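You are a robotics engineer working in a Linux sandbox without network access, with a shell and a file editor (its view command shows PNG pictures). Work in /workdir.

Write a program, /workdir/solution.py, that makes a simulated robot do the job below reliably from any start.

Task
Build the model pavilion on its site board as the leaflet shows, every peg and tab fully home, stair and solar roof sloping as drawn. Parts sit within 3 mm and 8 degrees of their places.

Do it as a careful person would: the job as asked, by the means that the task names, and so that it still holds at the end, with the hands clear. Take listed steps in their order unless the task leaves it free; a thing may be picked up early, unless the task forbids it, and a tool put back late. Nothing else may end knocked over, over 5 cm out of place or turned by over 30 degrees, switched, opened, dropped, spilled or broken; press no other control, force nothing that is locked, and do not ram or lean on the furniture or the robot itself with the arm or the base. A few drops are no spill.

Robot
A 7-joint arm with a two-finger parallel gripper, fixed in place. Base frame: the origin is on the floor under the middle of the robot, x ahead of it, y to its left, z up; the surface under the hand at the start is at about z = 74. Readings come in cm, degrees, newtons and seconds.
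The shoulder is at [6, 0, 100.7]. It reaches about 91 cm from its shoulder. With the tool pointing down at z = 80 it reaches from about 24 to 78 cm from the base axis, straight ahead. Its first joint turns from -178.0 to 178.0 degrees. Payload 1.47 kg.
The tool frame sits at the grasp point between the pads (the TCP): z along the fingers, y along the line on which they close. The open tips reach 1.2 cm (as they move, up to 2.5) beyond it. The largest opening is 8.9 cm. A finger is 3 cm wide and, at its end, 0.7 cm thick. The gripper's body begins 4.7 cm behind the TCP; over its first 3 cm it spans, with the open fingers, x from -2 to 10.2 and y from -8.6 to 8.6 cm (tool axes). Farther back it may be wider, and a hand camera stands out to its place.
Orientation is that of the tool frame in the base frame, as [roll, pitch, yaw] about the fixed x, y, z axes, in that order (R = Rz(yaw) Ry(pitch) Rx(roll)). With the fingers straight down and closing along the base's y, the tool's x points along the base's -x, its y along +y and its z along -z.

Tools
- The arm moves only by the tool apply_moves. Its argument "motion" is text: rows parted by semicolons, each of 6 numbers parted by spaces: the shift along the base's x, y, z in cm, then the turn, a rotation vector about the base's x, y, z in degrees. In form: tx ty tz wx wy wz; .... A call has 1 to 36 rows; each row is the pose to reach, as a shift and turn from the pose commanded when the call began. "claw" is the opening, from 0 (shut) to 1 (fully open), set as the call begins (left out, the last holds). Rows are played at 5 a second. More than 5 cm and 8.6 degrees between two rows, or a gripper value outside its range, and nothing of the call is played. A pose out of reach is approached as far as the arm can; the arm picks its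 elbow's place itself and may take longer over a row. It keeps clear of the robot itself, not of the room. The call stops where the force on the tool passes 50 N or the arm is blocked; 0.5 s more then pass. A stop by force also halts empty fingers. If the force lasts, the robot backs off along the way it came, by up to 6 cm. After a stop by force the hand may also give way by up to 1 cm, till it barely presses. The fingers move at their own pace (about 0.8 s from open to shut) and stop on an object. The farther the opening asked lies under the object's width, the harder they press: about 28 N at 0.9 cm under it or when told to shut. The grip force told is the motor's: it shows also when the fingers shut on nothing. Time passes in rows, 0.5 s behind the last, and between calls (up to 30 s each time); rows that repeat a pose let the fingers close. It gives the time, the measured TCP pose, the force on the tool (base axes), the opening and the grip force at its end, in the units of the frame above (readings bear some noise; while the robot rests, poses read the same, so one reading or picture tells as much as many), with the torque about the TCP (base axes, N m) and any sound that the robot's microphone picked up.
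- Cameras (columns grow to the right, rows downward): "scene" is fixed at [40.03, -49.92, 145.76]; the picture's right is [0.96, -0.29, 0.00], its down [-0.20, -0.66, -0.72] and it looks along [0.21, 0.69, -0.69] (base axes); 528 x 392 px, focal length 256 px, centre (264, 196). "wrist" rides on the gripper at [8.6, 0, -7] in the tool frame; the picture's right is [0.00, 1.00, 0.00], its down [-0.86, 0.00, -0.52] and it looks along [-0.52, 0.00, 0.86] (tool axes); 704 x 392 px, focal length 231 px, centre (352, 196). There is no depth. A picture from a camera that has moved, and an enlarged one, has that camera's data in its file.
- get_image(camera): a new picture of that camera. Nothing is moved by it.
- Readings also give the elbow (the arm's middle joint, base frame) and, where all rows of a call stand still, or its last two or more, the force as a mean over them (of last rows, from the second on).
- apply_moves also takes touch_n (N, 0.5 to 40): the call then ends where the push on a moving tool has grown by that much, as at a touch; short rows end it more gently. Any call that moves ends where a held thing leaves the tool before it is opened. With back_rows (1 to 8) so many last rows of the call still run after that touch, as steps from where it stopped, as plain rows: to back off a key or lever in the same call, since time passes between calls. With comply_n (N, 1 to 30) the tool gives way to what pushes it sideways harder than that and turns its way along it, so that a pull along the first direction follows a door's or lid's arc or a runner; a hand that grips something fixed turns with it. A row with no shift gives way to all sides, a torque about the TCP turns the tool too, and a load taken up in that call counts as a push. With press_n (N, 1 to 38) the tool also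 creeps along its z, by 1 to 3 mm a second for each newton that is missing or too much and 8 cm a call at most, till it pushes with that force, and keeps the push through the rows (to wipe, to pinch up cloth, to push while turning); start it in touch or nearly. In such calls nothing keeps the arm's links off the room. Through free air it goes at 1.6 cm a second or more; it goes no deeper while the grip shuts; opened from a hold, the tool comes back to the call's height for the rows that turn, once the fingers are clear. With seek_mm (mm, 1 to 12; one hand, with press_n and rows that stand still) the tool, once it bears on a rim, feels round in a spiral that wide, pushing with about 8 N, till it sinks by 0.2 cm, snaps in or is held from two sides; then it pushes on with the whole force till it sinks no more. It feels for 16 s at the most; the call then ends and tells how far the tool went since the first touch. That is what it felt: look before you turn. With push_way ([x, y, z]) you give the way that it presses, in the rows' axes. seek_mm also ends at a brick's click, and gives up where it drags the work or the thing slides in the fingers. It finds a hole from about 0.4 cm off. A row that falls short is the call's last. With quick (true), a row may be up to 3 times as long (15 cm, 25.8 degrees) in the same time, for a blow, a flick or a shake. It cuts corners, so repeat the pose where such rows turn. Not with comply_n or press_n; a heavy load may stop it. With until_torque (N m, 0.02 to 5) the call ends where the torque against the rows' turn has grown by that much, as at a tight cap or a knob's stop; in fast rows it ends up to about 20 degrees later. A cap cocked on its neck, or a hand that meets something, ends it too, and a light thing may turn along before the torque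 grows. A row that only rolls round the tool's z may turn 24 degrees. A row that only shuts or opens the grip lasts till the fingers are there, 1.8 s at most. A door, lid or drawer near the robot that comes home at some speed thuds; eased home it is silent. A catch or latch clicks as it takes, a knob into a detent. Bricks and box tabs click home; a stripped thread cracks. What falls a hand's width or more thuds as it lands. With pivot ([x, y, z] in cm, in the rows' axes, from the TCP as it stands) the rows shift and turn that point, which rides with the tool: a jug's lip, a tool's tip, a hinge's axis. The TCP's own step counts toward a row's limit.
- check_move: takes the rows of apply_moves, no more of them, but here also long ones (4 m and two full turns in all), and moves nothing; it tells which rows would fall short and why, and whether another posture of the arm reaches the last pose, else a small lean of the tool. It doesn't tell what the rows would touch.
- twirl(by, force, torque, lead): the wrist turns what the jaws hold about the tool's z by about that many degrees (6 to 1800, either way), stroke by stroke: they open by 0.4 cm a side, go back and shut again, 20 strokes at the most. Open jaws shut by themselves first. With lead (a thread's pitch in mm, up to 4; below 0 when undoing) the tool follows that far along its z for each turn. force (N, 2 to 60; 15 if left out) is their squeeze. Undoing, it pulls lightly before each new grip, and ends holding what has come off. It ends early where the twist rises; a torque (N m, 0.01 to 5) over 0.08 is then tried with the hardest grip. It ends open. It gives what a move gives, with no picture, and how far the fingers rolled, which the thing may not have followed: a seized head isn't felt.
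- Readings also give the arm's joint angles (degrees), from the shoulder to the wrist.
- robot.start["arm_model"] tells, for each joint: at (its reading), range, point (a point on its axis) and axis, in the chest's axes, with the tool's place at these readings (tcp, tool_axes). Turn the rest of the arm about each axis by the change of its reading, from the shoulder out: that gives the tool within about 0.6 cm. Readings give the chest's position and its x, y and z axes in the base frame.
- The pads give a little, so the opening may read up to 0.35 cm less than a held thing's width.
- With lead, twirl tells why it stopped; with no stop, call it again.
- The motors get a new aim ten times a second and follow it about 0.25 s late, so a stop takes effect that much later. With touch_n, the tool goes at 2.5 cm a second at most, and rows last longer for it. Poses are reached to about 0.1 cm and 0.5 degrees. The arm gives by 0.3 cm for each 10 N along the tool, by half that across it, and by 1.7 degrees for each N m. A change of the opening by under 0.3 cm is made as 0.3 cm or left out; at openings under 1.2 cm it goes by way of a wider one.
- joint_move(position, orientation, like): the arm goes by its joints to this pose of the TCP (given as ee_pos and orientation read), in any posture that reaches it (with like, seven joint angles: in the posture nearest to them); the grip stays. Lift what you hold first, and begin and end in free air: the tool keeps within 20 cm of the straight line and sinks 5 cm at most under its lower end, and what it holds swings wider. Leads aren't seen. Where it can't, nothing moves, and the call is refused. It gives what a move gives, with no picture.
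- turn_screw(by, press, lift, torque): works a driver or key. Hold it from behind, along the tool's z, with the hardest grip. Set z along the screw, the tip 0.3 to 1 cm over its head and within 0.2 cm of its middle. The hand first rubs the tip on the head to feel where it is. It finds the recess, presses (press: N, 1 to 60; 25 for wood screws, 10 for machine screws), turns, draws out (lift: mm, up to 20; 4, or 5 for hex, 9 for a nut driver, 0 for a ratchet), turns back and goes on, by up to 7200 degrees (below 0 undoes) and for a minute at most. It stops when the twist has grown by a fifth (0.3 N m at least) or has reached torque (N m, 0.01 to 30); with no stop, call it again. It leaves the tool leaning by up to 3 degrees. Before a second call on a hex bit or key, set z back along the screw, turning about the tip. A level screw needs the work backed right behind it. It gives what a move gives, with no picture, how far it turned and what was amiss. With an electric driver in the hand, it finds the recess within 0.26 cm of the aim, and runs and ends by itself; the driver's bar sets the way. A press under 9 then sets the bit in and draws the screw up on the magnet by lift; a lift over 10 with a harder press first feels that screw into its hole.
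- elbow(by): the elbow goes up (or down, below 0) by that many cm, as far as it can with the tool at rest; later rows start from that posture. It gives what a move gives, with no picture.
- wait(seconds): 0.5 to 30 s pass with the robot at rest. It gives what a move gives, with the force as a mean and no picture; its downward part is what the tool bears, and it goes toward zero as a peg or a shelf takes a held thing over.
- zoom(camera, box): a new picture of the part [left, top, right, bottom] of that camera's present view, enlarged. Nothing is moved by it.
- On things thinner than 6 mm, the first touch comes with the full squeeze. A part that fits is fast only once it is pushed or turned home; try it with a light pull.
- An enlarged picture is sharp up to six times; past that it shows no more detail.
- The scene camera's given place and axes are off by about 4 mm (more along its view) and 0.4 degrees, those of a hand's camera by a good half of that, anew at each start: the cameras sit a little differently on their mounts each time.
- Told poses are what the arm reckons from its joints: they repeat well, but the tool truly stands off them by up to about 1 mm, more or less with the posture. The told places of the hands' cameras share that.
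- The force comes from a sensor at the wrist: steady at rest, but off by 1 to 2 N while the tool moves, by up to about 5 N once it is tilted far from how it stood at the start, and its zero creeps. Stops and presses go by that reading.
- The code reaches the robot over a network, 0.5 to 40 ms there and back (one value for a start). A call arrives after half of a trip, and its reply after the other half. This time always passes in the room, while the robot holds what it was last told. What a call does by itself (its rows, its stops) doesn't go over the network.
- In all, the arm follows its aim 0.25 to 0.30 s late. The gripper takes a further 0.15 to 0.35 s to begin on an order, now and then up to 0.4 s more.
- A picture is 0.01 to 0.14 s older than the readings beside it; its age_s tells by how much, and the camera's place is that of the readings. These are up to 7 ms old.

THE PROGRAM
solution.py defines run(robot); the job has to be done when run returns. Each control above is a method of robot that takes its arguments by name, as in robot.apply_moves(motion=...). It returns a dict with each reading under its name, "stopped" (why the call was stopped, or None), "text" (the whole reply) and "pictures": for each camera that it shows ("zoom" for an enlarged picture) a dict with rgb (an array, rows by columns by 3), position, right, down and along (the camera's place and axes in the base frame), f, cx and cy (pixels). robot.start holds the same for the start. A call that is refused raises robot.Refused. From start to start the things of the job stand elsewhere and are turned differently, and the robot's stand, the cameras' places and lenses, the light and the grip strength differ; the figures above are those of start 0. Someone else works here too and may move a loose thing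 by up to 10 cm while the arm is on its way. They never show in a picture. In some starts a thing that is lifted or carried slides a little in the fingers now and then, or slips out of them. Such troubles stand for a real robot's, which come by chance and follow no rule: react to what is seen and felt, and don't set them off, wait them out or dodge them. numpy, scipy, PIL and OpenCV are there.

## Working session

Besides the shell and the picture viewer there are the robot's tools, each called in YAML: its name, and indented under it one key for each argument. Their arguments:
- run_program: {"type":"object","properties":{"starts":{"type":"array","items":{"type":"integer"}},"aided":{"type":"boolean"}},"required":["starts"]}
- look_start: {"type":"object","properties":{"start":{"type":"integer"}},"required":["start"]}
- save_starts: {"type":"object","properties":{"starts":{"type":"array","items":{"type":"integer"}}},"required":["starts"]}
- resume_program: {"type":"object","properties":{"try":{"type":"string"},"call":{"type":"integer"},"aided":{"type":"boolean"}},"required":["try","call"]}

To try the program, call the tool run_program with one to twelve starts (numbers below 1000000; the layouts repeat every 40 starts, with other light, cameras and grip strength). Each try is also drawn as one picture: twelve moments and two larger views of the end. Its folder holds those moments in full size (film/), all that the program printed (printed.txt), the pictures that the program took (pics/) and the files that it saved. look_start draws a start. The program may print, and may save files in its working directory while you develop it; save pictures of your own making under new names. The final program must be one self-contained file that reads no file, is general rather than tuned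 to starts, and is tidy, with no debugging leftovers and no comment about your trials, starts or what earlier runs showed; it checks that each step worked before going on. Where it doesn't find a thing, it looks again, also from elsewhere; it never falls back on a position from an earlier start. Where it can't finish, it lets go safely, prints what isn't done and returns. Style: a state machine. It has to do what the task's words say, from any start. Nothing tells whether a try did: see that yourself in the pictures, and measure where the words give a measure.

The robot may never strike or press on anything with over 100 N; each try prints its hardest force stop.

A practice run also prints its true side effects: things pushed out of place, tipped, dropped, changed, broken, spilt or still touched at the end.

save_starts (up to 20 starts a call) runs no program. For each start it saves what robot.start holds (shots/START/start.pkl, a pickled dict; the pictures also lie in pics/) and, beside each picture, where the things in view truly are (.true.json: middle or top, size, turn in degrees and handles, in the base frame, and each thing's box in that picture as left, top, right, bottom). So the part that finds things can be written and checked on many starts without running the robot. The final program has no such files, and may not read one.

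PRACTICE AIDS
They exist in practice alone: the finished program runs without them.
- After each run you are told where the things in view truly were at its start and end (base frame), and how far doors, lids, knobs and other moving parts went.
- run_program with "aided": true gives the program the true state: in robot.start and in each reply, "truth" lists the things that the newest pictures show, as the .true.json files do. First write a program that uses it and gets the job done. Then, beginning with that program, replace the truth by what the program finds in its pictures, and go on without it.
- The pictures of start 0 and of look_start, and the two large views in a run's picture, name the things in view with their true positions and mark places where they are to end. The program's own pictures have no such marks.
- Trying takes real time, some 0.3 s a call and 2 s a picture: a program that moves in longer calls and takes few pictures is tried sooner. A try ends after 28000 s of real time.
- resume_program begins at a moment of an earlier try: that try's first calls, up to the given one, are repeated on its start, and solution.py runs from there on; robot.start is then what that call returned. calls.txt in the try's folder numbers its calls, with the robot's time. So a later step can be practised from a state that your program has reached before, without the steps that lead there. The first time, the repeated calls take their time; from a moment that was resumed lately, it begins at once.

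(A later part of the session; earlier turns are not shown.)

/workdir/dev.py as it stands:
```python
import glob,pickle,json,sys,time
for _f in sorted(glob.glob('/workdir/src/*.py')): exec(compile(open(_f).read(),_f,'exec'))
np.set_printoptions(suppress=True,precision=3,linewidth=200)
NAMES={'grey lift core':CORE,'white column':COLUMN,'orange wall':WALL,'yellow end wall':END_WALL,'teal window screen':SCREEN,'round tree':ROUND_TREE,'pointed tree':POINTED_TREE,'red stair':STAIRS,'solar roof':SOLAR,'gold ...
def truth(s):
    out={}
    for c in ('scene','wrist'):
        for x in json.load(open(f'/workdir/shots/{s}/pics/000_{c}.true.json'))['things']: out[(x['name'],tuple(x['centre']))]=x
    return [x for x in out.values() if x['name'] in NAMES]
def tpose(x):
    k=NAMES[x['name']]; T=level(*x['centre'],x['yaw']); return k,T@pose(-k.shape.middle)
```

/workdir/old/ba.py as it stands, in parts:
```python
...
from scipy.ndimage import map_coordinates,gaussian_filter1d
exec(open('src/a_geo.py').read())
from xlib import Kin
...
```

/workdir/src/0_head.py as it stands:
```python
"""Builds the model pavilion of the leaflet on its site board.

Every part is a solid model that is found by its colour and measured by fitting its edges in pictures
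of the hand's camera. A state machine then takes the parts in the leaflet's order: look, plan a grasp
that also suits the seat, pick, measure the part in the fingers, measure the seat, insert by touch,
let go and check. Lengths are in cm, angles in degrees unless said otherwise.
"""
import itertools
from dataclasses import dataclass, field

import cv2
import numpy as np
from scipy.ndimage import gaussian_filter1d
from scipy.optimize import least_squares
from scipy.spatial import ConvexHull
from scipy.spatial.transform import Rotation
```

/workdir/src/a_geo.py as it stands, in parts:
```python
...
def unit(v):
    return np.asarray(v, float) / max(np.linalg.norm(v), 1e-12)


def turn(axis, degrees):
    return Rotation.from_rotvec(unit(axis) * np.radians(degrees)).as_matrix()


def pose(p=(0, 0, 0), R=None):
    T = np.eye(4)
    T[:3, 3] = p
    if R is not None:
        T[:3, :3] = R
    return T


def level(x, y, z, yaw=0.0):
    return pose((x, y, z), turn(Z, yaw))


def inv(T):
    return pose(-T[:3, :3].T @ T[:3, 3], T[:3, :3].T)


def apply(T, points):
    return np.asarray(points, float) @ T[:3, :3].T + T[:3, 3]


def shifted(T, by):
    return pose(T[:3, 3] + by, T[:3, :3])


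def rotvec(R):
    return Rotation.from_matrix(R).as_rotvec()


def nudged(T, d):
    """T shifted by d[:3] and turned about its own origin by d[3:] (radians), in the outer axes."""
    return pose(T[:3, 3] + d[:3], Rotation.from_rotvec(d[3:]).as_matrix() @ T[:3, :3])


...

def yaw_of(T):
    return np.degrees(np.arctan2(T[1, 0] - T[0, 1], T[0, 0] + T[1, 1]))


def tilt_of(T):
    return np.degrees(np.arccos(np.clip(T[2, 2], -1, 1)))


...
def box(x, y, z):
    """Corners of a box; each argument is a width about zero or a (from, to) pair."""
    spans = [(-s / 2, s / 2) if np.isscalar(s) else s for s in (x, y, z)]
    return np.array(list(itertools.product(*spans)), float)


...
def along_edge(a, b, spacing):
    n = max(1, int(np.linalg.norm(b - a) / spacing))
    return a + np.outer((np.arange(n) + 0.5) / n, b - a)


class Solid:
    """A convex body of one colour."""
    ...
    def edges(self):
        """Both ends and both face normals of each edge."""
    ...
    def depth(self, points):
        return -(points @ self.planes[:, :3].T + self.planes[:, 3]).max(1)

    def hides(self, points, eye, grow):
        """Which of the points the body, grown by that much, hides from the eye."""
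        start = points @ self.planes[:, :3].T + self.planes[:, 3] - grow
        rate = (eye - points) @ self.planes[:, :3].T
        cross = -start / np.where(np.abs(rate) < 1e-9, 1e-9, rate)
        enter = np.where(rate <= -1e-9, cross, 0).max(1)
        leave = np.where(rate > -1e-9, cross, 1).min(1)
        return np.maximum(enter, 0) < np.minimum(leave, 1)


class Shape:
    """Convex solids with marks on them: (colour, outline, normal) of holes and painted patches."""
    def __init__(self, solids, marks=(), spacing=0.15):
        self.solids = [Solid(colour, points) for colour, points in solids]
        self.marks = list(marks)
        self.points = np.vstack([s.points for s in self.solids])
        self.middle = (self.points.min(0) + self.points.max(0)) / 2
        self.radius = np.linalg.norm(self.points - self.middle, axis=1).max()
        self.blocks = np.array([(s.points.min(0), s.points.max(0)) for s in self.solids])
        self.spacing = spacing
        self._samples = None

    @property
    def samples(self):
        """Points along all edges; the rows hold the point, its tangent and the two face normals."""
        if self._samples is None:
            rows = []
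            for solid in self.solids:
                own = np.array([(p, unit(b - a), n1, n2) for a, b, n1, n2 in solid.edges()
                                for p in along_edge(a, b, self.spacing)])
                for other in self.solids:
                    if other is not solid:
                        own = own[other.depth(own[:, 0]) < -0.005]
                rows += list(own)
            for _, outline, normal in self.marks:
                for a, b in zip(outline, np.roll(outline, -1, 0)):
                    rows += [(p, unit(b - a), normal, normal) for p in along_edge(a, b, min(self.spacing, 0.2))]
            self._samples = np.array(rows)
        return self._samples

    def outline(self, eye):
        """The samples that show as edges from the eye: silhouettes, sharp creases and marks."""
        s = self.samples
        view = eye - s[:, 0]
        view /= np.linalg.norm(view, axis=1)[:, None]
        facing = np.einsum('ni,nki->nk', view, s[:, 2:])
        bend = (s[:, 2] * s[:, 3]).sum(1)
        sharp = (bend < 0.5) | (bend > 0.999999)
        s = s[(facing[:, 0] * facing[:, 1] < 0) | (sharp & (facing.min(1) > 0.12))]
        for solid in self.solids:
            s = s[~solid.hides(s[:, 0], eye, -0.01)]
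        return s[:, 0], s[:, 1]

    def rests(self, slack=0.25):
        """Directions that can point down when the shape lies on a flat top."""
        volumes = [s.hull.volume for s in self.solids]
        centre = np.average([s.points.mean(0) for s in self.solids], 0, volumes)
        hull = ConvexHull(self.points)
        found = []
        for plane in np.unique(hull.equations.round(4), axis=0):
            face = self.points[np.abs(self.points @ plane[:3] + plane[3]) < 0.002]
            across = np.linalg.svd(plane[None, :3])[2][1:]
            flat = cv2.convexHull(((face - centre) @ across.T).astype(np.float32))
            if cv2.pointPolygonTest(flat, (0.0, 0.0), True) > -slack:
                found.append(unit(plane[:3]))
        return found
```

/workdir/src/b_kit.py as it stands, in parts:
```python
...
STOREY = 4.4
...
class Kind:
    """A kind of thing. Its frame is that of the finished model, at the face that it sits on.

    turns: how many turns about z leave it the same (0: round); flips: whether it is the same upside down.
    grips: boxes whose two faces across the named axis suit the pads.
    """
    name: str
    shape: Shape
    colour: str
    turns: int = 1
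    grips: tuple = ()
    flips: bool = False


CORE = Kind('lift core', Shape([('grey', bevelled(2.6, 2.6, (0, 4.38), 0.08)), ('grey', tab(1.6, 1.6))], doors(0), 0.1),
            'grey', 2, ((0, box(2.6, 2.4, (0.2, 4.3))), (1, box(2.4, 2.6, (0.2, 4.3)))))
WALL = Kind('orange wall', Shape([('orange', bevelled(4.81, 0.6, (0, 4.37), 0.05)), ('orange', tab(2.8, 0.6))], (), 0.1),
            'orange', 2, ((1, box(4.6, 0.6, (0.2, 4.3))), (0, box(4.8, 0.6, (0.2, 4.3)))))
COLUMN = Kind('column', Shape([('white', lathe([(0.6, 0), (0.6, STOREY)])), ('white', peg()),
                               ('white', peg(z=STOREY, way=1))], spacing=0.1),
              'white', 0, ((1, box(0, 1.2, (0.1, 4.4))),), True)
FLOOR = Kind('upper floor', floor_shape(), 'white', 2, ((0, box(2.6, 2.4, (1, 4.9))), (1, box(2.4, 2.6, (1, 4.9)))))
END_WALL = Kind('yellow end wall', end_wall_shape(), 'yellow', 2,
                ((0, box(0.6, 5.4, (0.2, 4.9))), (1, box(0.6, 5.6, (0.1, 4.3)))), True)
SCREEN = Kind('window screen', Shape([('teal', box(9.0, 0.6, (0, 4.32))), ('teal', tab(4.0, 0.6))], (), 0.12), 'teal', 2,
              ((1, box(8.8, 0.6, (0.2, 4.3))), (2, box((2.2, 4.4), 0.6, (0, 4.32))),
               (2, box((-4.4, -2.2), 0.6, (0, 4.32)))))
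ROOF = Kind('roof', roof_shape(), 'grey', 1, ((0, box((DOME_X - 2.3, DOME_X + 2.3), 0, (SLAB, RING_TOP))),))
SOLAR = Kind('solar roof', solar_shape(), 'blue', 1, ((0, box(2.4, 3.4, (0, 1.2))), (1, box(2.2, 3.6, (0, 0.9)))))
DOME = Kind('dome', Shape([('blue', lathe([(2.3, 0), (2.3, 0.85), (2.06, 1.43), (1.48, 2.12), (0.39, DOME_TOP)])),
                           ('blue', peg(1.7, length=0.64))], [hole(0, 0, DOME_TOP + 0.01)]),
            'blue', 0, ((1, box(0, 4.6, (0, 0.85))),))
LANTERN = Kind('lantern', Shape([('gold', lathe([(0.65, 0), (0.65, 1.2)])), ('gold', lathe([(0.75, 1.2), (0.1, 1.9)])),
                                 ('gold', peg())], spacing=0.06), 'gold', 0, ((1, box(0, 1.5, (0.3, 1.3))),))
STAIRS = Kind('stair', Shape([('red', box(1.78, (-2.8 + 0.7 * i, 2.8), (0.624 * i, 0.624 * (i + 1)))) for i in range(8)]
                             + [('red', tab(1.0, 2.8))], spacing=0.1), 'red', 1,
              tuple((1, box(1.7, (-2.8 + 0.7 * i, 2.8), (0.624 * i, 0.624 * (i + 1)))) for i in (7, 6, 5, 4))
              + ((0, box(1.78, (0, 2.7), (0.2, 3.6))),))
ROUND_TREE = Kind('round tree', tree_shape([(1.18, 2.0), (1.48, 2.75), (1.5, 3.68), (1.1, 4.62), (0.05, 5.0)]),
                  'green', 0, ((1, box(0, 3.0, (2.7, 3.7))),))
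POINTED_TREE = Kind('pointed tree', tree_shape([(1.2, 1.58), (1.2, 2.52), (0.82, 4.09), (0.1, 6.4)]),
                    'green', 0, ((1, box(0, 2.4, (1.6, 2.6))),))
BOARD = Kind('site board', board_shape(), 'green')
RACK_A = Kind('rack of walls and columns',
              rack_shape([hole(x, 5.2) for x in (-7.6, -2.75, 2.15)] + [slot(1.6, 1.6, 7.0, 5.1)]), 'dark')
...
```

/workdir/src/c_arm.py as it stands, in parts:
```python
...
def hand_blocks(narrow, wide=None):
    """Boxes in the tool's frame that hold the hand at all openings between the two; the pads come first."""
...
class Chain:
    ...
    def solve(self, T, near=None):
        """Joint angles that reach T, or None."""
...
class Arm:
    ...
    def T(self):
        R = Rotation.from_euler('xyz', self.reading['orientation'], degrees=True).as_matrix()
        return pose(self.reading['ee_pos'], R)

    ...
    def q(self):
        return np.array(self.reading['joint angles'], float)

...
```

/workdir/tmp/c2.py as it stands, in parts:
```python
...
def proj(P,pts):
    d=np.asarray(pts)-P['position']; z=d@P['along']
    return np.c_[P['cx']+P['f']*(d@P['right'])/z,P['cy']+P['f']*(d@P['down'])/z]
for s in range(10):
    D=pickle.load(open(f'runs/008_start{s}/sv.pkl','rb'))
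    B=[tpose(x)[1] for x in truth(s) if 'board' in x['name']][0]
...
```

```bash
cd /workdir && python3 - <<'EOF'
import re
s=open('src/a_geo.py').read()
i=s.index('    def rests(self')
s=s[:i]+'''    def footings(self):
        """For each face of the hull: the way that points down when the shape lies on it, and its tipping angle."""
        volumes = [s.hull.volume for s in self.solids]
        centre = np.average([s.points.mean(0) for s in self.solids], 0, volumes)
        for plane in np.unique(ConvexHull(self.points).equations.round(4), axis=0):
            face = self.points[np.abs(self.points @ plane[:3] + plane[3]) < 0.004]
            across = np.linalg.svd(plane[None, :3])[2][1:]
            flat = cv2.convexHull(((face - centre) @ across.T).astype(np.float32))
            margin = cv2.pointPolygonTest(flat, (0.0, 0.0), True)
            yield unit(plane[:3]), np.degrees(np.arctan2(margin, -(centre @ plane[:3] + plane[3])))
'''
s=s.replace('''def yaw_of(T):''','''def swung(a, b):
    """The least turn that takes the direction a to b."""
    axis = np.cross(a, b)
    return turn(axis if np.linalg.norm(axis) > 1e-9 else X, angle_between(a, b))


def angle_between(a, b):
    return np.degrees(np.arctan2(np.linalg.norm(np.cross(a, b)), np.dot(a, b)))


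def yaw_of(T):''')
s=s.replace('''        self.spacing = spacing
        self._samples = None

    @property
    def samples(self):
        """Points along all edges; the rows hold the point, its tangent and the two face normals."""
        if self._samples is None:
            rows = []
            for solid in self.solids:
                own = np.array([(p, unit(b - a), n1, n2) for a, b, n1, n2 in solid.edges()
                                for p in along_edge(a, b, self.spacing)])
                for other in self.solids:
                    if other is not solid:
                        own = own[other.depth(own[:, 0]) < -0.005]
                rows += list(own)
            for _, outline, normal in self.marks:
                for a, b in zip(outline, np.roll(outline, -1, 0)):
                    rows += [(p, unit(b - a), normal, normal) for p in along_edge(a, b, min(self.spacing, 0.2))]
            self._samples = np.array(rows)
        return self._samples
''','''        self.spacing = spacing

    @cached_property
    def samples(self):
        """Points along all edges; the rows hold the point, its tangent and the two face normals."""
        rows = []
        for solid in self.solids:
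            own = np.array([(p, unit(b - a), n1, n2) for a, b, n1, n2 in solid.edges()
                            for p in along_edge(a, b, self.spacing)])
            for other in self.solids:
                if other is not solid:
                    own = own[other.depth(own[:, 0]) < -0.005]
            rows += list(own)
        for _, outline, normal in self.marks:
            for a, b in zip(outline, np.roll(outline, -1, 0)):
                rows += [(p, unit(b - a), normal, normal) for p in along_edge(a, b, min(self.spacing, 0.2))]
        return np.array(rows)

    @cached_property
    def cloud(self):
        """The corners and a thinned set of points along the edges."""
        points = np.vstack([self.points, self.samples[:, 0]])
        return points[np.unique((points / 0.3).round(), axis=0, return_index=True)[1]]
''')
open('src/a_geo.py','w').write(s)
s=open('src/0_head.py').read()
s=s.replace("from dataclasses import dataclass, field\n","from dataclasses import dataclass\nfrom functools import cached_property\n")
s=s.replace("import gaussian_filter1d","import gaussian_filter1d, maximum_filter1d")
open('src/0_head.py','w').write(s)
s=open('src/b_kit.py').read()
s=s.replace('''    flips: bool = False

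''','''    flips: bool = False

    @cached_property
    def symmetries(self):
        """The poses in its own frame that leave it the same; for a round thing, one in every 15 degrees."""
        n = self.turns or 24
        turns = [level(0, 0, 0, 360 * i / n) for i in range(n)]
        return turns + [T @ pose((0, 0, STOREY), turn(X, 180)) for T in turns if self.flips]

    @cached_property
    def rests(self):
        """The unlike ways in which it can lie on a flat top, upright first: the rotation and the tipping angle."""
        found = []
        for down, tipping in sorted(self.shape.footings(), key=lambda f: (f[0][2] > -0.999, -f[1])):
            if not self.turns:
                down = np.array([np.hypot(*down[:2]), 0, down[2]])
            alike = [S[:3, :3] @ down for S in self.symmetries]
            if tipping > -3 and all(angle_between(a, known) > 12 for a in alike for known, _ in found):
                found.append((down, tipping))
        return [(swung(down, -Z), tipping) for down, tipping in found]

    def resting(self, R, x, y, ground):
        """Its pose when it rests on the ground with that rotation and its middle over x, y."""
        middle = R @ self.shape.middle
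        return pose((x - middle[0], y - middle[1], ground - (self.shape.points @ R[2]).min()), R)

''')
s=s.replace('''RACK_A = Kind(''','''LEAFLET = Kind('leaflet', Shape([('paper', np.vstack([box(42, (0, 18), (0, 0.05)), box(42, (11.8, 11.9), (27.1, 27.2))]))],
                                spacing=1.0), 'paper')
RACK_A = Kind(''')
open('src/b_kit.py','w').write(s)
EOF
python3 - <<'EOF'
exec(open('/workdir/dev.py').read())
for k in NAMES.values():
    t=time.time(); r=k.rests
    print(k.name,[( (-R[2]).round(2).tolist(),round(a,1)) for R,a in r],len(k.shape.samples),len(k.shape.cloud),round(time.time()-t,2))
EOF
```

```text
lift core [([-0.0, -0.0, -1.0], np.float64(14.5)), ([-1.0, -0.0, -0.0], np.float64(43.2)), ([-0.0, -1.0, -0.0], np.float64(43.2)), ([-0.0, -0.0, 1.0], np.float64(27.9)), ([-0.71, -0.71, -0.0], np.float64(1.8)), ([-0.71, 0.71, -0.0], np.float64(1.8))] 1040 242 0.01
column [([-0.0, -0.0, -1.0], np.float64(4.8)), ([1.0, -0.0, -0.0], np.float64(5.6))] 1920 288 0.04
orange wall [([-0.0, -0.0, -1.0], np.float64(4.0)), ([0.0, -1.0, -0.0], np.float64(82.6)), ([-0.0, -0.0, 1.0], np.float64(6.1)), ([-1.0, -0.0, -0.0], np.float64(5.9)), ([-0.46, 0.0, -0.89], np.float64(0.6)), ([-0.71, -0.0, 0.71], np.float64(-0.1))] 916 208 0.01
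yellow end wall [([-0.0, -0.0, -1.0], np.float64(3.7)), ([-1.0, -0.0, -0.0], np.float64(83.5)), ([0.0, -1.0, -0.0], np.float64(6.1))] 692 226 0.01
window screen [([-0.0, -0.0, -1.0], np.float64(4.0)), ([0.0, -1.0, -0.0], np.float64(82.5)), ([-0.0, -0.0, 1.0], np.float64(7.5)), ([-1.0, -0.0, -0.0], np.float64(3.8))] 558 214 0.01
round tree [([-0.0, -0.0, -1.0], np.float64(3.5)), ([1.0, -0.0, -0.02], np.float64(5.6)), ([0.92, -0.0, 0.39], np.float64(5.2)), ([0.34, -0.0, 0.94], np.float64(2.4)), ([-0.0, -0.0, 1.0], np.float64(1.6)), ([0.95, -0.0, -0.3], np.float64(-1.0))] 2400 530 0.06
pointed tree [([-0.0, -0.0, -1.0], np.float64(3.5)), ([0.97, -0.0, 0.23], np.float64(5.5)), ([-0.0, -0.0, 1.0], np.float64(1.8))] 2496 478 0.04
stair [([-0.0, -0.0, -1.0], np.float64(9.7)), ([-1.0, -0.0, -0.0], np.float64(61.0)), ([1.0, -0.0, -0.0], np.float64(61.0)), ([-0.0, -0.67, 0.75], np.float64(29.0)), ([0.0, 1.0, -0.0], np.float64(23.7)), ([0.0, 0.34, -0.94], np.float64(7.0))] 763 251 0.01
solar roof [([-0.0, -0.0, -1.0], np.float64(18.8)), ([0.0, -0.22, 0.98], np.float64(59.2)), ([-1.0, -0.0, -0.0], np.float64(25.2)), ([1.0, -0.0, -0.0], np.float64(25.2)), ([0.0, 1.0, -0.0], np.float64(17.5)), ([-0.56, 0.0, -0.83], np.float64(15.0)), ([0.56, -0.0, -0.83], np.float64(15.0)), ([0.0, -1.0, -0.0], np.float64(10.5))] 526 158 0.01
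lantern [([-0.0, -0.0, -1.0], np.float64(10.3)), ([1.0, -0.0, -0.08], np.float64(5.6)), ([-0.0, -0.0, 1.0], np.float64(4.8)), ([0.73, -0.0, 0.68], np.float64(4.3))] 1632 137 0.03
upper floor [([-0.0, -0.0, -1.0], np.float64(80.4)), ([0.0, -0.74, 0.67], np.float64(29.9)), ([-0.55, -0.0, 0.83], np.float64(17.1)), ([-0.0, -0.0, 1.0], np.float64(16.6)), ([-1.0, -0.0, -0.0], np.float64(-2.0))] 932 667 0.01
roof [([-0.0, -0.0, -1.0], np.float64(84.7)), ([-0.0, -0.0, 1.0], np.float64(23.9)), ([0.0, -1.0, -0.0], np.float64(1.3)), ([-0.0, 1.0, -0.0], np.float64(1.3)), ([-1.0, -0.0, -0.0], np.float64(0.9)), ([1.0, -0.0, -0.0], np.float64(0.8))] 774 627 0.01
dome [([-0.0, -0.0, -1.0], np.float64(42.3)), ([-0.0, -0.0, 1.0], np.float64(16.0)), ([0.29, -0.0, 0.96], np.float64(0.9)), ([0.66, -0.0, -0.75], np.float64(-0.6))] 1294 584 0.04
site board [([-0.0, -0.0, -1.0], np.float64(84.7)), ([-0.0, -0.0, 1.0], np.float64(84.3)), ([0.0, -1.0, -0.0], np.float64(1.9)), ([-0.0, 1.0, -0.0], np.float64(1.9)), ([-1.0, -0.0, -0.0], np.float64(1.3)), ([1.0, -0.0, -0.0], np.float64(1.3))] 1294 1101 0.01
```

```bash
cd /workdir && sed -i 's/if tipping > -3 and all/if tipping > 3 and all/' src/b_kit.py && cat > src/d_see.py <<'EOF'

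# ---------------------------------------------------------------- pictures
TABLE_RGB = np.array([180.0, 160.0, 125.0])
COLOURS = {     # hue, saturation and value, once the picture is balanced on the table
    'table': ((26, 52), (0.22, 0.48), (0.35, 2)),
    'cream': ((25, 70), (0.11, 0.27), (0.58, 2)),
    'white': ((-999, 999), (-1, 0.2), (0.6, 2)),
    'paper': ((-999, 999), (-1, 0.19), (0.5, 2)),
    'grey': ((-999, 999), (-1, 0.17), (0.3, 0.68)),
    'dark': ((-999, 999), (-1, 0.25), (0.1, 0.42)),
    'red': ((-20, 9), (0.5, 2), (0.15, 2)),
    'orange': ((9, 27), (0.6, 2), (0.2, 2)),
    'brown': ((15, 42), (0.4, 0.8), (0.1, 0.52)),
    'gold': ((29, 52), (0.52, 2), (0.25, 2)),
    'yellow': ((30, 55), (0.56, 2), (0.25, 2)),
    'green': ((65, 150), (0.28, 2), (0.1, 2)),
    'teal': ((150, 200), (0.2, 2), (0.12, 2)),
    'blue': ((200, 260), (0.17, 2), (0.12, 2)),
}
SOFTNESS = (5.0, 0.06, 0.08)


@dataclass(eq=False)
class Thing:
    kind: Kind
    T: np.ndarray

    @property
    def middle(self):
        return apply(self.T, self.kind.shape.middle)


def hsv_of(rgb):
    hsv = cv2.cvtColor(rgb.astype(np.float32) / 255, cv2.COLOR_RGB2HSV)
    hsv[..., 0] -= 360 * (hsv[..., 0] > 320)
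    return hsv


def likeness(hsv, colour):
    """From 0 to 1: how well each pixel suits the colour."""
    inside = [np.minimum(hsv[..., i] - low, high - hsv[..., i]) / SOFTNESS[i] for i, (low, high) in enumerate(COLOURS[colour])]
    return np.clip(np.minimum.reduce(inside) + 0.5, 0, 1).astype(np.float32)


def faces_of(thing, eye):
    """The thing's coloured patches in the order of painting: the colour and points that span each."""
    shape, local = thing.kind.shape, apply(inv(thing.T), eye)
    solids = sorted(shape.solids, key=lambda s: -np.linalg.norm(np.clip(local, s.points.min(0), s.points.max(0)) - local))
    patches = []
    for solid in solids:
        patches.append((solid.colour, solid.points, True))
        patches += [(colour, outline, False) for colour, outline, normal in shape.marks_on[solid]
                    if normal @ (local - outline[0]) > 0]
    return [(colour, apply(thing.T, points), convex) for colour, points, convex in patches]


def paint(thing, eye, project, size):
    """A picture of the thing in which each pixel holds its colour's number in the thing's palette, from 1."""
    canvas = np.zeros(size[::-1], np.uint8)
    for colour, points, convex in faces_of(thing, eye):
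        corners = np.clip((project(points) - 0.5) * 8, -1e6, 1e6).astype(np.int32)
        cv2.fillPoly(canvas, [cv2.convexHull(corners) if convex else corners], thing.kind.shape.palette.index(colour) + 1, shift=3)
    return canvas


def grown(mask, by):
    return cv2.dilate(mask.astype(np.uint8), cv2.getStructuringElement(cv2.MORPH_ELLIPSE, (2 * by + 1,) * 2)) > 0


class Picture:
    """A picture of the hand's camera. mount: the camera's true pose in the frame that the robot tells for it."""

    def __init__(self, raw, tool, opening, mount):
        self.told = pose(raw['position'], Rotation.from_matrix(np.c_[raw['right'], raw['down'], raw['along']]).as_matrix())
        self.T = self.told @ mount
        self.f, self.centre = raw['f'], np.array([raw['cx'], raw['cy']])
        self.rgb = np.asarray(raw['rgb'], np.float32)
        self.size = self.rgb.shape[1::-1]
        self.tool, self.opening = tool, opening
        self.maps = {}

    @property
    def eye(self):
        return self.T[:3, 3]

    def project(self, points, camera=None):
        local = apply(inv(self.T if camera is None else camera), points)
        return self.f * local[..., :2] / np.maximum(local[..., 2:], 0.3) + self.centre

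    def shows(self, points, border=0):
        uv = self.project(points)
        return ((uv > border) & (uv < np.array(self.size) - border)).all(-1)

    def scale(self, point):
        """Pixels to a cm at that point."""
        return self.f / max((point - self.eye) @ self.T[:3, 2], 1.0)

    def cast(self, uv, z):
        """Where the pixel's ray meets that height."""
        ray = self.T[:3, :3] @ np.r_[(np.asarray(uv) - self.centre) / self.f, 1]
        return self.eye + ray * (z - self.eye[2]) / min(ray[2], -0.05)

    def flatten(self, image, corner, cell, size):
        """The image as it falls on a level grid with that first corner, cell and size."""
        grid = corner + np.insert(np.dstack(np.meshgrid(*map(np.arange, size))) + 0.5, 2, 0, axis=2) * cell
        uv = (self.project(grid) - 0.5).astype(np.float32)
        return cv2.remap(image, uv[..., 0], uv[..., 1], cv2.INTER_LINEAR)

    @cached_property
    def fingers(self):
        return [Solid('black', apply(self.tool, box(*block.T))) for block in hand_blocks(self.opening)[:9]]

    @cached_property
    def unhidden(self):
        """The pixels that the hand leaves free."""
        canvas = np.zeros(self.size[::-1], np.uint8)
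        for solid in self.fingers:
            cv2.fillConvexPoly(canvas, cv2.convexHull(self.project(solid.points).astype(np.int32)), 1)
        return ~grown(canvas, int(self.f / 50))

    @cached_property
    def hsv(self):
        rgb = cv2.GaussianBlur(self.rgb, (0, 0), 0.8)
        sample = rgb[::4, ::4]
        wood = sample[likeness(hsv_of(sample), 'table') > 0.6]
        if len(wood) > sample[..., 0].size / 25:
            rgb = rgb * TABLE_RGB / np.median(wood, 0)
        return hsv_of(rgb)

    def map(self, colour):
        if colour not in self.maps:
            self.maps[colour] = likeness(self.hsv, colour) if colour in COLOURS else np.zeros(self.size[::-1], np.float32)
        return self.maps[colour]

    @cached_property
    def tones(self):
        """The picture on a scale that shows dark edges as well as bright ones."""
        return np.sqrt(self.rgb + 10) * 16

    def explained(self, things):
        """The pixels that these things account for."""
        taken = np.zeros(self.size[::-1], bool)
        for thing in things:
            if not self.shows(apply(thing.T, thing.kind.shape.cloud)).any():
                continue
            canvas = paint(thing, self.eye, self.project, self.size)
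            slack = int(np.clip(0.3 * self.scale(thing.middle), 2, 12))
            for number, colour in enumerate(thing.kind.shape.palette, 1):
                area = grown(canvas == number, slack)
                taken |= area if colour in ('paper', 'hole') else area & grown(self.map(colour) > 0.3, 1)
        return taken


def mosaic(whole, quarters):
    """One picture of twice the size from enlarged quarters, each brought to the whole picture's exposure."""
    h, w = whole['rgb'].shape[:2]
    parts = [whole['rgb'][y:y + h // 2, x:x + w // 2] for y in (0, h // 2) for x in (0, w // 2)]
    tiles = [cv2.resize(q['rgb'], (w, h)) * (part.mean((0, 1)) / q['rgb'].mean((0, 1))) for q, part in zip(quarters, parts)]
    rgb = np.vstack([np.hstack(tiles[:2]), np.hstack(tiles[2:])])
    return dict(whole, rgb=rgb, f=2 * whole['f'], cx=2 * whole['cx'], cy=2 * whole['cy'])


# ---------------------------------------------------------------- fitting edges
class Trace:
    """The edges that a thing should show in a picture, and the picture's contrast across each of them."""

    def __init__(self, thing, picture, others, reach):
        points, tangents = thing.kind.shape.outline(apply(inv(thing.T), picture.eye))
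        points, tangents = apply(thing.T, points), tangents @ thing.T[:3, :3].T
        keep = picture.shows(points, 6)
        for solid in picture.fingers:
            keep &= ~solid.hides(points, picture.eye, 0.06)
        for other in others:
            keep[keep] = ~other.kind.shape.hides(apply(inv(other.T), points[keep]), apply(inv(other.T), picture.eye), -0.08)
        self.picture, self.points = picture, points[keep]
        self.scale = picture.scale(thing.middle)
        self.uv = picture.project(self.points)
        along = picture.project(self.points + 0.01 * tangents[keep]) - self.uv
        length = np.linalg.norm(along, axis=1) + 1e-9
        along /= length[:, None]
        self.weight = np.minimum(length / (0.01 * self.scale), 1)
        self.across = along[:, ::-1] * [-1, 1]
        self.step = max(0.5, self.scale / 80)
        n = int(np.clip(reach * self.scale / self.step, 6, 120)) + 4
        self.shifts = np.arange(-n, n + 1) * self.step
        self.contrast = np.zeros((len(self.points), len(self.shifts)))
        if len(self.points):
            line = self.uv[:, None] + self.across[:, None] * self.shifts[:, None] - 0.5
            strips = [(line + along[:, None] * self.step * k).astype(np.float32) for k in (-3, 0, 3)]
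            tones = sum(cv2.remap(picture.tones, s[..., 0], s[..., 1], cv2.INTER_LINEAR, None, cv2.BORDER_REPLICATE)
                        for s in strips) / 3
            self.contrast = 2 * np.linalg.norm(gaussian_filter1d(tones, 1.8, axis=1, order=1), axis=2)

    def slopes(self, frame):
        """Pixels by which each edge moves for small shifts and turns of the thing in that frame."""
        arms = self.points - frame[:3, 3]
        moves = [np.broadcast_to(a, arms.shape) for a in frame[:3, :3].T] + [np.cross(a, arms) for a in frame[:3, :3].T]
        return np.stack([((self.picture.project(self.points + 1e-3 * m) - self.uv) * self.across).sum(1) / 1e-3
                         for m in moves], 1)

    def peaks(self):
        """Where the contrast peaks, how clearly: from 0 to 1."""
        c = self.contrast
        return np.where((c >= np.roll(c, 1, 1)) & (c > np.roll(c, -1, 1)), np.clip((c - 1.2) / (c + 3), 0, 1), 0)

    def nearest(self, width):
        """For each edge: the shift in pixels to the clearest peak within about that many cm, and its clearness."""
        peaks = self.peaks()
        near = np.exp(-0.5 * (self.shifts / max(width * self.scale, 1.2)) ** 2)
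        rows = np.arange(len(peaks))
        k = np.clip((peaks * near).argmax(1), 1, len(self.shifts) - 2)
        before, top, after = (self.contrast[rows, k + i] for i in (-1, 0, 1))
        fine = np.clip(0.5 * (before - after) / np.minimum(before - 2 * top + after, -1e-9), -1, 1)
        return self.shifts[k] + fine * self.step, peaks[rows, k]

    @property
    def tolerance(self):
        return max(0.7, 0.025 * self.scale)


def moved(T, frame, d):
    return frame @ nudged(np.eye(4), d) @ inv(frame) @ T


def hunt(traces, frame, spread, centre):
    """The small move that lays most edges on peaks, by a random search that narrows down."""
    rng = np.random.default_rng(0)
    slopes = [t.slopes(frame) / t.step for t in traces]
    peaks = [t.peaks() * t.weight[:, None] for t in traces]
    mean, cover = np.zeros(6), np.diag(spread ** 2)
    for round_ in range(7):
        tries = np.vstack([mean, rng.multivariate_normal(mean, cover, 400)])
        score = np.zeros(len(tries))
        for trace, J, peak in zip(traces, slopes, peaks):
            scatter = np.sqrt(np.mean(np.einsum('ni,ij,nj->n', J, cover, J)))
            blur = max(0.3 * scatter, trace.tolerance / trace.step)
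            ridge = gaussian_filter1d(maximum_filter1d(peak, int(1.5 * blur) * 2 + 1, axis=1), 0.6 * blur, axis=1)
            index = np.clip(np.rint(J @ tries.T).astype(int) + peak.shape[1] // 2, 0, peak.shape[1] - 1)
            score += np.take_along_axis(ridge, index, 1).sum(0)
        score = score / sum(t.weight.sum() for t in traces) - 0.004 * (((tries - centre) / spread) ** 2).sum(1)
        best = tries[np.argsort(-score)[:24]]
        mean, cover = best[:8].mean(0), 1.2 * np.cov(best.T) + np.diag(spread ** 2) * 0.05 / 2 ** round_
    return mean


def fit(thing, pictures, others, spread, frame=None):
    """The thing with its pose fitted to the pictures' edges, and the share of its edges that they bear out.

    spread: how far off the pose may be, in cm along and degrees about the axes of the frame.
    """
    frame = pose(thing.middle) if frame is None else frame
    spread = np.r_[spread[:3], np.radians(spread[3:])]
    reach = 2.5 * max(spread[:3].max(), spread[3:].max() * thing.kind.shape.radius)
    others = [o for o in others if o is not thing]
    d, support = np.zeros(6), 0.0
    for width in (None, None, 0.08, 0.05, 0.04):
        now = Thing(thing.kind, moved(thing.T, frame, d))
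        here = shifted(frame, frame[:3, :3] @ d[:3])
        traces = [Trace(now, p, others, 3 * width if width else reach) for p in pictures]
        traces = [t for t in traces if len(t.points) > 8]
        if not traces:
            return thing, 0.0
        if width is None:
            d += hunt(traces, here, spread, -d)
            continue
        J = np.vstack([t.slopes(here) / t.tolerance for t in traces])
        found = [t.nearest(width) for t in traces]
        error = np.concatenate([shift / t.tolerance for t, (shift, _) in zip(traces, found)])
        weight = np.concatenate([t.weight for t in traces])
        clear = np.concatenate([np.minimum(2 * clearness, 1) for _, clearness in found])
        step = np.zeros(6)
        for _ in range(8):
            w = 0.3 * weight * clear / (1 + (error - J @ step) ** 2 / 2) ** 2
            step = np.linalg.solve(J.T @ (J * w[:, None]) + np.diag(spread ** -2), J.T @ (w * error) - d / spread ** 2)
        d += step
        support = np.average(clear * (np.abs(error - J @ step) < 1.5), weights=weight)
    return Thing(thing.kind, moved(thing.T, frame, d)), float(support)
EOF
python3 - <<'EOF'
s=open('/workdir/src/a_geo.py').read()
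s=s.replace('''        self.spacing = spacing

''','''        self.palette = list(dict.fromkeys([s.colour for s in self.solids] + [m[0] for m in self.marks]))
        self.marks_on = {s: [m for m in self.marks if s is max(self.solids, key=lambda o: o.depth(m[1]).mean())]
                         for s in self.solids}
        self.spacing = spacing

''')
s=s.replace('''    def outline(self, eye):''','''    def hides(self, points, eye, grow):
        rays = (points - eye) / np.linalg.norm(points - eye, axis=1)[:, None]
        near = np.linalg.norm(np.cross(rays, self.middle - eye), axis=1) < self.radius + 0.1
        hidden = np.zeros(len(points), bool)
        for solid in self.solids if near.any() else ():
            hidden[near] |= solid.hides(points[near], eye, grow)
        return hidden

    def outline(self, eye):''')
s=s.replace('''        for solid in self.solids:
            s = s[~solid.hides(s[:, 0], eye, -0.01)]
''','''        s = s[~self.hides(s[:, 0], eye, -0.01)]
''')
open('/workdir/src/a_geo.py','w').write(s)
EOF
cat > src/e_find.py <<'EOF'

# ---------------------------------------------------------------- finding things
def loose_spread(kind, shift=0.3):
    """How far a pose that came from colours alone may be off."""
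    lean = 0.5 if kind.shape.radius > 7 else 4.0
    return np.array([shift, shift, 0.15, lean, lean, min(8.0, 30 / kind.shape.radius)])


class Table:
    """The table's top: its height and its outline as far as it was seen."""

    def __init__(self, z, pictures, corner):
        self.z = z
        wood = np.max([p.flatten(p.map('table') * p.unhidden, np.r_[corner, z], 1.0, (240, 240)) for p in pictures], 0)
        wood = cv2.morphologyEx((wood > 0.6).astype(np.uint8), cv2.MORPH_OPEN, np.ones((3, 3)))
        wood = cv2.morphologyEx(cv2.morphologyEx(wood, cv2.MORPH_CLOSE, np.ones((5, 5))), cv2.MORPH_OPEN, np.ones((6, 6)))
        patches = sorted(cv2.findContours(wood, cv2.RETR_EXTERNAL, cv2.CHAIN_APPROX_SIMPLE)[0], key=cv2.contourArea)
        large = [p for p in patches if cv2.contourArea(p) > 0.3 * cv2.contourArea(patches[-1])]
        self.outline = (cv2.convexHull(np.vstack(large))[:, 0] + 0.5 + corner).astype(np.float32)

    def inside(self, point):
        """How far the point lies inside the outline."""
        return cv2.pointPolygonTest(self.outline, (float(point[0]), float(point[1])), True)

    def covers(self, picture):
        """The pixels that show the top, or what may stand on it."""
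        rim = np.vstack([along_edge(a, b, 3) for a, b in zip(self.outline, np.roll(self.outline, 1, 0))] + [self.outline])
        rim = np.vstack([np.insert(rim, 2, self.z + up, axis=1) for up in (0, 4)])
        ahead = apply(inv(picture.T), rim)[:, 2] > 1
        canvas = np.zeros(picture.size[::-1], np.uint8)
        cv2.fillConvexPoly(canvas, cv2.convexHull(picture.project(rim[ahead]).astype(np.int32)), 1)
        return canvas > 0


class Finder:
    """Looks in some pictures for things that the known ones don't account for."""

    def __init__(self, pictures, table, known):
        self.pictures, self.table, self.known = pictures, table, []
        self.seen = {p: p.unhidden & table.covers(p) for p in pictures}
        self.open = dict(self.seen)
        for thing in known:
            self.add(thing)

    def add(self, thing):
        self.known.append(thing)
        self.open = {p: area & ~p.explained([thing]) for p, area in self.open.items()}

    def ground(self, point):
        """The height of the table, or of a flat thing on it, at that point."""
        z = self.table.z
        for thing in self.known:
            low, high = thing.kind.shape.blocks[0]
            local = apply(inv(thing.T), point)
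            if (high - low)[:2].min() > 8 > (high - low)[2] and (local[:2] > low[:2]).all() and (local[:2] < high[:2]).all():
                z = max(z, apply(thing.T, (local[0], local[1], high[2]))[2])
        return z

    def spots(self, kind):
        """Places where patches of the kind's colour lie, the likeliest first."""
        extent = np.sort(np.ptp(kind.shape.points, axis=0))
        z = self.table.z + min(extent[1] / 2, np.ptp(kind.shape.points[:, 2]) / 2)
        found = []
        for picture in self.pictures:
            patch = ((picture.map(kind.colour) > 0.5) & self.open[picture]).astype(np.uint8)
            width = max(2, int(0.25 * picture.f / (picture.eye[2] - z)))
            patch = cv2.morphologyEx(patch, cv2.MORPH_CLOSE, np.ones((width, width)))
            patch = cv2.morphologyEx(patch, cv2.MORPH_OPEN, np.ones((width + 1, width + 1)))
            _, _, stats, centres = cv2.connectedComponentsWithStats(patch)
            for area, centre in zip(stats[1:, cv2.CC_STAT_AREA], centres[1:]):
                spot = picture.cast(centre, z)
                share = area / picture.scale(spot) ** 2 / (extent[1] * extent[2] * 0.7)
                if 0.08 < share < 8 and self.table.inside(spot) > -2:
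                    found.append((abs(np.log(share)), spot))
        spots = []
        for _, spot in sorted(found, key=lambda f: f[0]):
            if all(np.linalg.norm(spot - other) > 0.5 * kind.shape.radius + 1 for other in spots):
                spots.append(spot)
        return spots

    def guesses(self, kind, spot):
        """Resting poses near the spot, each slid to where its colours fit best: (gain, share that fits, thing)."""
        radius, palette = kind.shape.radius, kind.shape.palette
        cell = radius / 18
        inner, slide = 30, int((0.7 * radius + 1.2) / cell)
        outer = 2 * (inner + slide)
        corner = spot - np.array([1, 1, 0]) * outer / 2 * cell
        views = []
        for picture in self.pictures:
            if picture.shows(spot, -radius * picture.scale(spot) / 2):
                mine = np.max([picture.map(c) for c in palette if c in COLOURS], 0)
                layers = [picture.map(c) + mine / 2 - 0.75 if c in COLOURS else 0 * mine for c in palette]
                layers = [layer * self.open[picture] / 0.75 for layer in layers]
                layers += [-picture.map(kind.colour) * self.open[picture], self.seen[picture].astype(np.float32)]
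                views.append((picture.eye, [picture.flatten(layer, corner, cell, (outer, outer)) for layer in layers]))
        found = []
        for R in self.turnings(kind) if views else ():
            thing = Thing(kind, kind.resting(R, *spot[:2], self.ground(spot)))
            gain, area, whole = 0, 0, 0
            for eye, layers in views:
                def project(points):
                    flat = eye + (points - eye) * (spot[2] - eye[2]) / np.minimum(points[:, 2:] - eye[2], -0.5)
                    return (flat - spot)[:, :2] / cell + inner
                canvas = paint(thing, eye, project, (2 * inner,) * 2)
                masks = [canvas == n + 1 for n in range(len(palette))] + [grown(canvas, 4) & (canvas == 0), canvas > 0]
                sums = [cv2.matchTemplate(layer, mask.astype(np.float32), cv2.TM_CCORR) if mask.any() else 0
                        for layer, mask in zip(layers, masks)]
                gain, area, whole = gain + sum(sums[:-1]), area + sums[-1], max(whole, masks[-1].sum())
            row, column = np.unravel_index(np.argmax(gain), gain.shape)
            thing.T = shifted(thing.T, np.array([column - slide, row - slide, 0]) * cell)
            found.append((gain[row, column] * cell ** 2, gain[row, column] / max(area[row, column], 0.7 * whole), thing))
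        return sorted(found, key=lambda f: -f[0])

    @staticmethod
    def turnings(kind):
        step = 15 if kind.shape.radius < 7 else 7.5
        for i, (R, _) in enumerate(kind.rests[:1] if kind.shape.radius > 12 else kind.rests):
            on_axis = abs(R[2, 2]) > 0.999
            period = 360 if not on_axis else 360 / kind.turns if kind.turns else 1
            for yaw in np.arange(0, period, step):
                yield turn(Z, yaw) @ R

    def find(self, kind, near=None, within=np.inf):
        """The candidates of that kind as (merit, thing), the best first."""
        spots = [s for s in self.spots(kind) if near is None or np.linalg.norm((s - near)[:2]) < within]
        found = []
        for spot in spots[:5]:
            guesses = self.guesses(kind, spot)
            fitted, tried = [], []
            for gain, share, thing in guesses:
                if len(tried) == 4 or share < 0.15 or gain < 0.75 * guesses[0][0]:
                    break
                if all(np.linalg.norm(rotvec(thing.T[:3, :3] @ R.T)) > 0.4 for R in tried):
                    tried.append(thing.T[:3, :3])
                    thing, support = fit(thing, self.pictures, self.known, loose_spread(kind))
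                    fitted.append((support + 0.5 * gain / guesses[0][0], support + share, thing))
            if fitted:
                found.append(max(fitted, key=lambda f: f[0])[1:])
        return sorted(found, key=lambda f: -f[0])


def find_leaflet(pictures, table, shoulder):
    """The leaflet: a pale sheet that stands on the table and faces the robot."""
    sheet = np.array([(x, 11.8 * up, 27.2 * up) for x in np.linspace(-20, 20, 11) for up in (0.03, 0.1, 0.3, 0.55, 0.8)])
    beside = np.array([(x, -1.5, 0) for x in np.linspace(-20, 20, 11)]
                      + [(x, 11.8 * up, 27.2 * up) for x in (-22.5, 22.5) for up in np.linspace(0, 0.5, 6)])
    layers = {p: ((p.map('paper') - 2 * p.map('table') + 0.3) * p.unhidden, (p.map('table') - p.map('paper')) * p.unhidden)
              for p in pictures}

    def scores(places):
        c, s = np.cos(np.radians(places[:, 2:])), np.sin(np.radians(places[:, 2:]))
        total = 0
        for i, probes in enumerate((sheet, beside)):
            x, y, z = probes.T
            points = np.dstack([places[:, :1] + c * x - s * y, places[:, 1:2] + s * x + c * y, table.z + z + 0 * c])
            for picture in pictures:
                uv = picture.project(points).astype(np.float32)
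                total = total + cv2.remap(layers[picture][i], uv[..., 0], uv[..., 1], cv2.INTER_NEAREST).mean(1)
        return total

    low, high = table.outline.min(0), table.outline.max(0)
    places = np.array([(x, y, np.degrees(np.arctan2(y - shoulder[1], x - shoulder[0])) - 90 + aside)
                       for x in np.arange(low[0], high[0], 2.5) for y in np.arange(low[1], high[1], 2.5)
                       if table.inside((x, y)) > 0 for aside in range(-70, 71, 10)])
    rng = np.random.default_rng(0)
    for scatter in (1.0, 0.6, 0.3, 0.1):
        rated = np.concatenate([scores(chunk) for chunk in np.array_split(places, len(places) // 4000 + 1)])
        best = places[np.argsort(-rated)[:20]]
        places = np.repeat(best, 60, 0) + rng.normal(size=(1200, 3)) * [1.5, 1.5, 5] * scatter
    return rated.max(), Thing(LEAFLET, level(*best[0, :2], table.z, best[0, 2]))
EOF
cat >> dev.py <<'EOF'
def survey_pics(path,mount=np.eye(4)):
    D=pickle.load(open(path,'rb')); out=[]
    for d in D['log']:
        st=d['state']; T=pose(st['ee_pos'],Rotation.from_euler('xyz',st['orientation'],degrees=True).as_matrix())
        out.append(Picture(mosaic(d['full'],d['tiles']),T,st['width'],mount))
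    return out
def draw(p,things,scale=1,col=(255,0,255),others=None):
    im=np.clip(p.rgb,0,255).astype(np.uint8)[...,::-1].copy()
    if scale!=1: im=cv2.resize(im,None,fx=scale,fy=scale,interpolation=cv2.INTER_AREA if scale<1 else cv2.INTER_CUBIC)
    for t in things:
        tr=Trace(t,p,[o for o in (things if others is None else others) if o is not t],0.1)
        for u,v in tr.uv*scale: im[min(int(v),im.shape[0]-1),min(int(u),im.shape[1]-1)]=col
    return im
def tile(ims,cols):
    h=max(i.shape[0] for i in ims); w=max(i.shape[1] for i in ims); rows=(len(ims)+cols-1)//cols
    M=np.zeros((rows*h,cols*w,3),np.uint8)
    for k,i in enumerate(ims): M[k//cols*h:k//cols*h+i.shape[0],k%cols*w:k%cols*w+i.shape[1]]=i
    return M
EOF
cat > tmp/t1.py <<'EOF'
exec(open('dev.py').read())
s=int(sys.argv[1])
P=survey_pics(f'runs/008_start{s}/sv.pkl')
t0=time.time()
tb=Table(74.0,P,np.array([-100,-120.])); print(len(tb.outline),time.time()-t0)
sc,lf=find_leaflet(P,tb,np.array([6,0,100])); print(sc,lf.T[:3,3],yaw_of(lf.T),time.time()-t0)
F=Finder(P,tb,[lf])
for k in (BOARD,RACK_A,FLOOR,ROOF,DOME,STAIRS,ROUND_TREE,POINTED_TREE,SOLAR,CORE,LANTERN):
    t0=time.time(); r=F.find(k)
    print(k.name,[(round(m,2),t.middle.round(1).tolist(),round(yaw_of(t.T)),round(tilt_of(t.T))) for m,t in r],round(time.time()-t0,1))
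    for m,t in r[:2 if k in(RACK_A,ROUND_TREE) else 1]: F.add(t)
cv2.imwrite('tmp/m.png',tile([draw(p,F.known,0.7) for p in P],2))
EOF
python3 tmp/t1.py 0
```

```text
14 0.19780254364013672
4.2287025 [69.205 42.409 74.   ] -27.782719221490066 0.4846770763397217
site board [(np.float32(1.62), [49.2, 36.4, 74.8], -46, 0), (np.float32(1.62), [49.2, 36.4, 74.8], -46, 0)] 1.7
rack of walls and columns [(np.float32(1.52), [19.9, 45.3, 74.3], -42, 0)] 1.4
upper floor [(np.float32(1.46), [34.6, 57.5, 76.3], 140, 0), (np.float64(0.66), [84.9, -28.0, 76.5], 44, 132)] 3.7
roof [(np.float32(1.53), [70.3, 21.9, 74.9], -49, 0), (np.float64(0.87), [117.2, 2.4, 74.8], 77, 180), (np.float32(0.83), [62.8, 5.5, 74.6], 42, 180), (np.float32(0.65), [-6.6, 77.4, 75.0], 45, 0)] 3.7
dome [(np.float32(1.56), [80.6, 13.1, 75.6], -3, 4)] 0.2
stair [(np.float32(1.38), [68.4, -0.2, 76.9], 76, 7)] 1.3
round tree [(np.float32(1.75), [23.3, 54.0, 76.6], 2, 1), (np.float32(1.61), [34.2, 74.2, 76.6], 2, 1)] 1.3
pointed tree [(np.float32(1.32), [30.8, 30.3, 77.3], 0, 0)] 0.3
solar roof [] 1.0
lift core [(np.float32(1.29), [37.8, 18.5, 76.3], 37, 0), (np.float32(1.27), [34.6, 57.5, 76.3], 139, 0), (np.float32(0.8), [50.8, 11.3, 75.5], 135, 89), (np.float32(0.79), [50.0, 11.7, 76.3], 107, 2), (np.float32(0.77), [50.8, 11.3, 75.5], 135, 89)] 4.5
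lantern [(np.float32(1.41), [77.2, 6.2, 75.3], 1, 1), (np.float32(0.64), [57.5, 17.9, 75.1], -1, 6), (np.float32(0.63), [54.4, 15.2, 75.4], 1, 3), (np.float32(0.6), [58.3, 13.3, 75.5], 0, 4), (np.float32(0.58), [60.5, 15.6, 75.4], 1, 2)] 2.8
```

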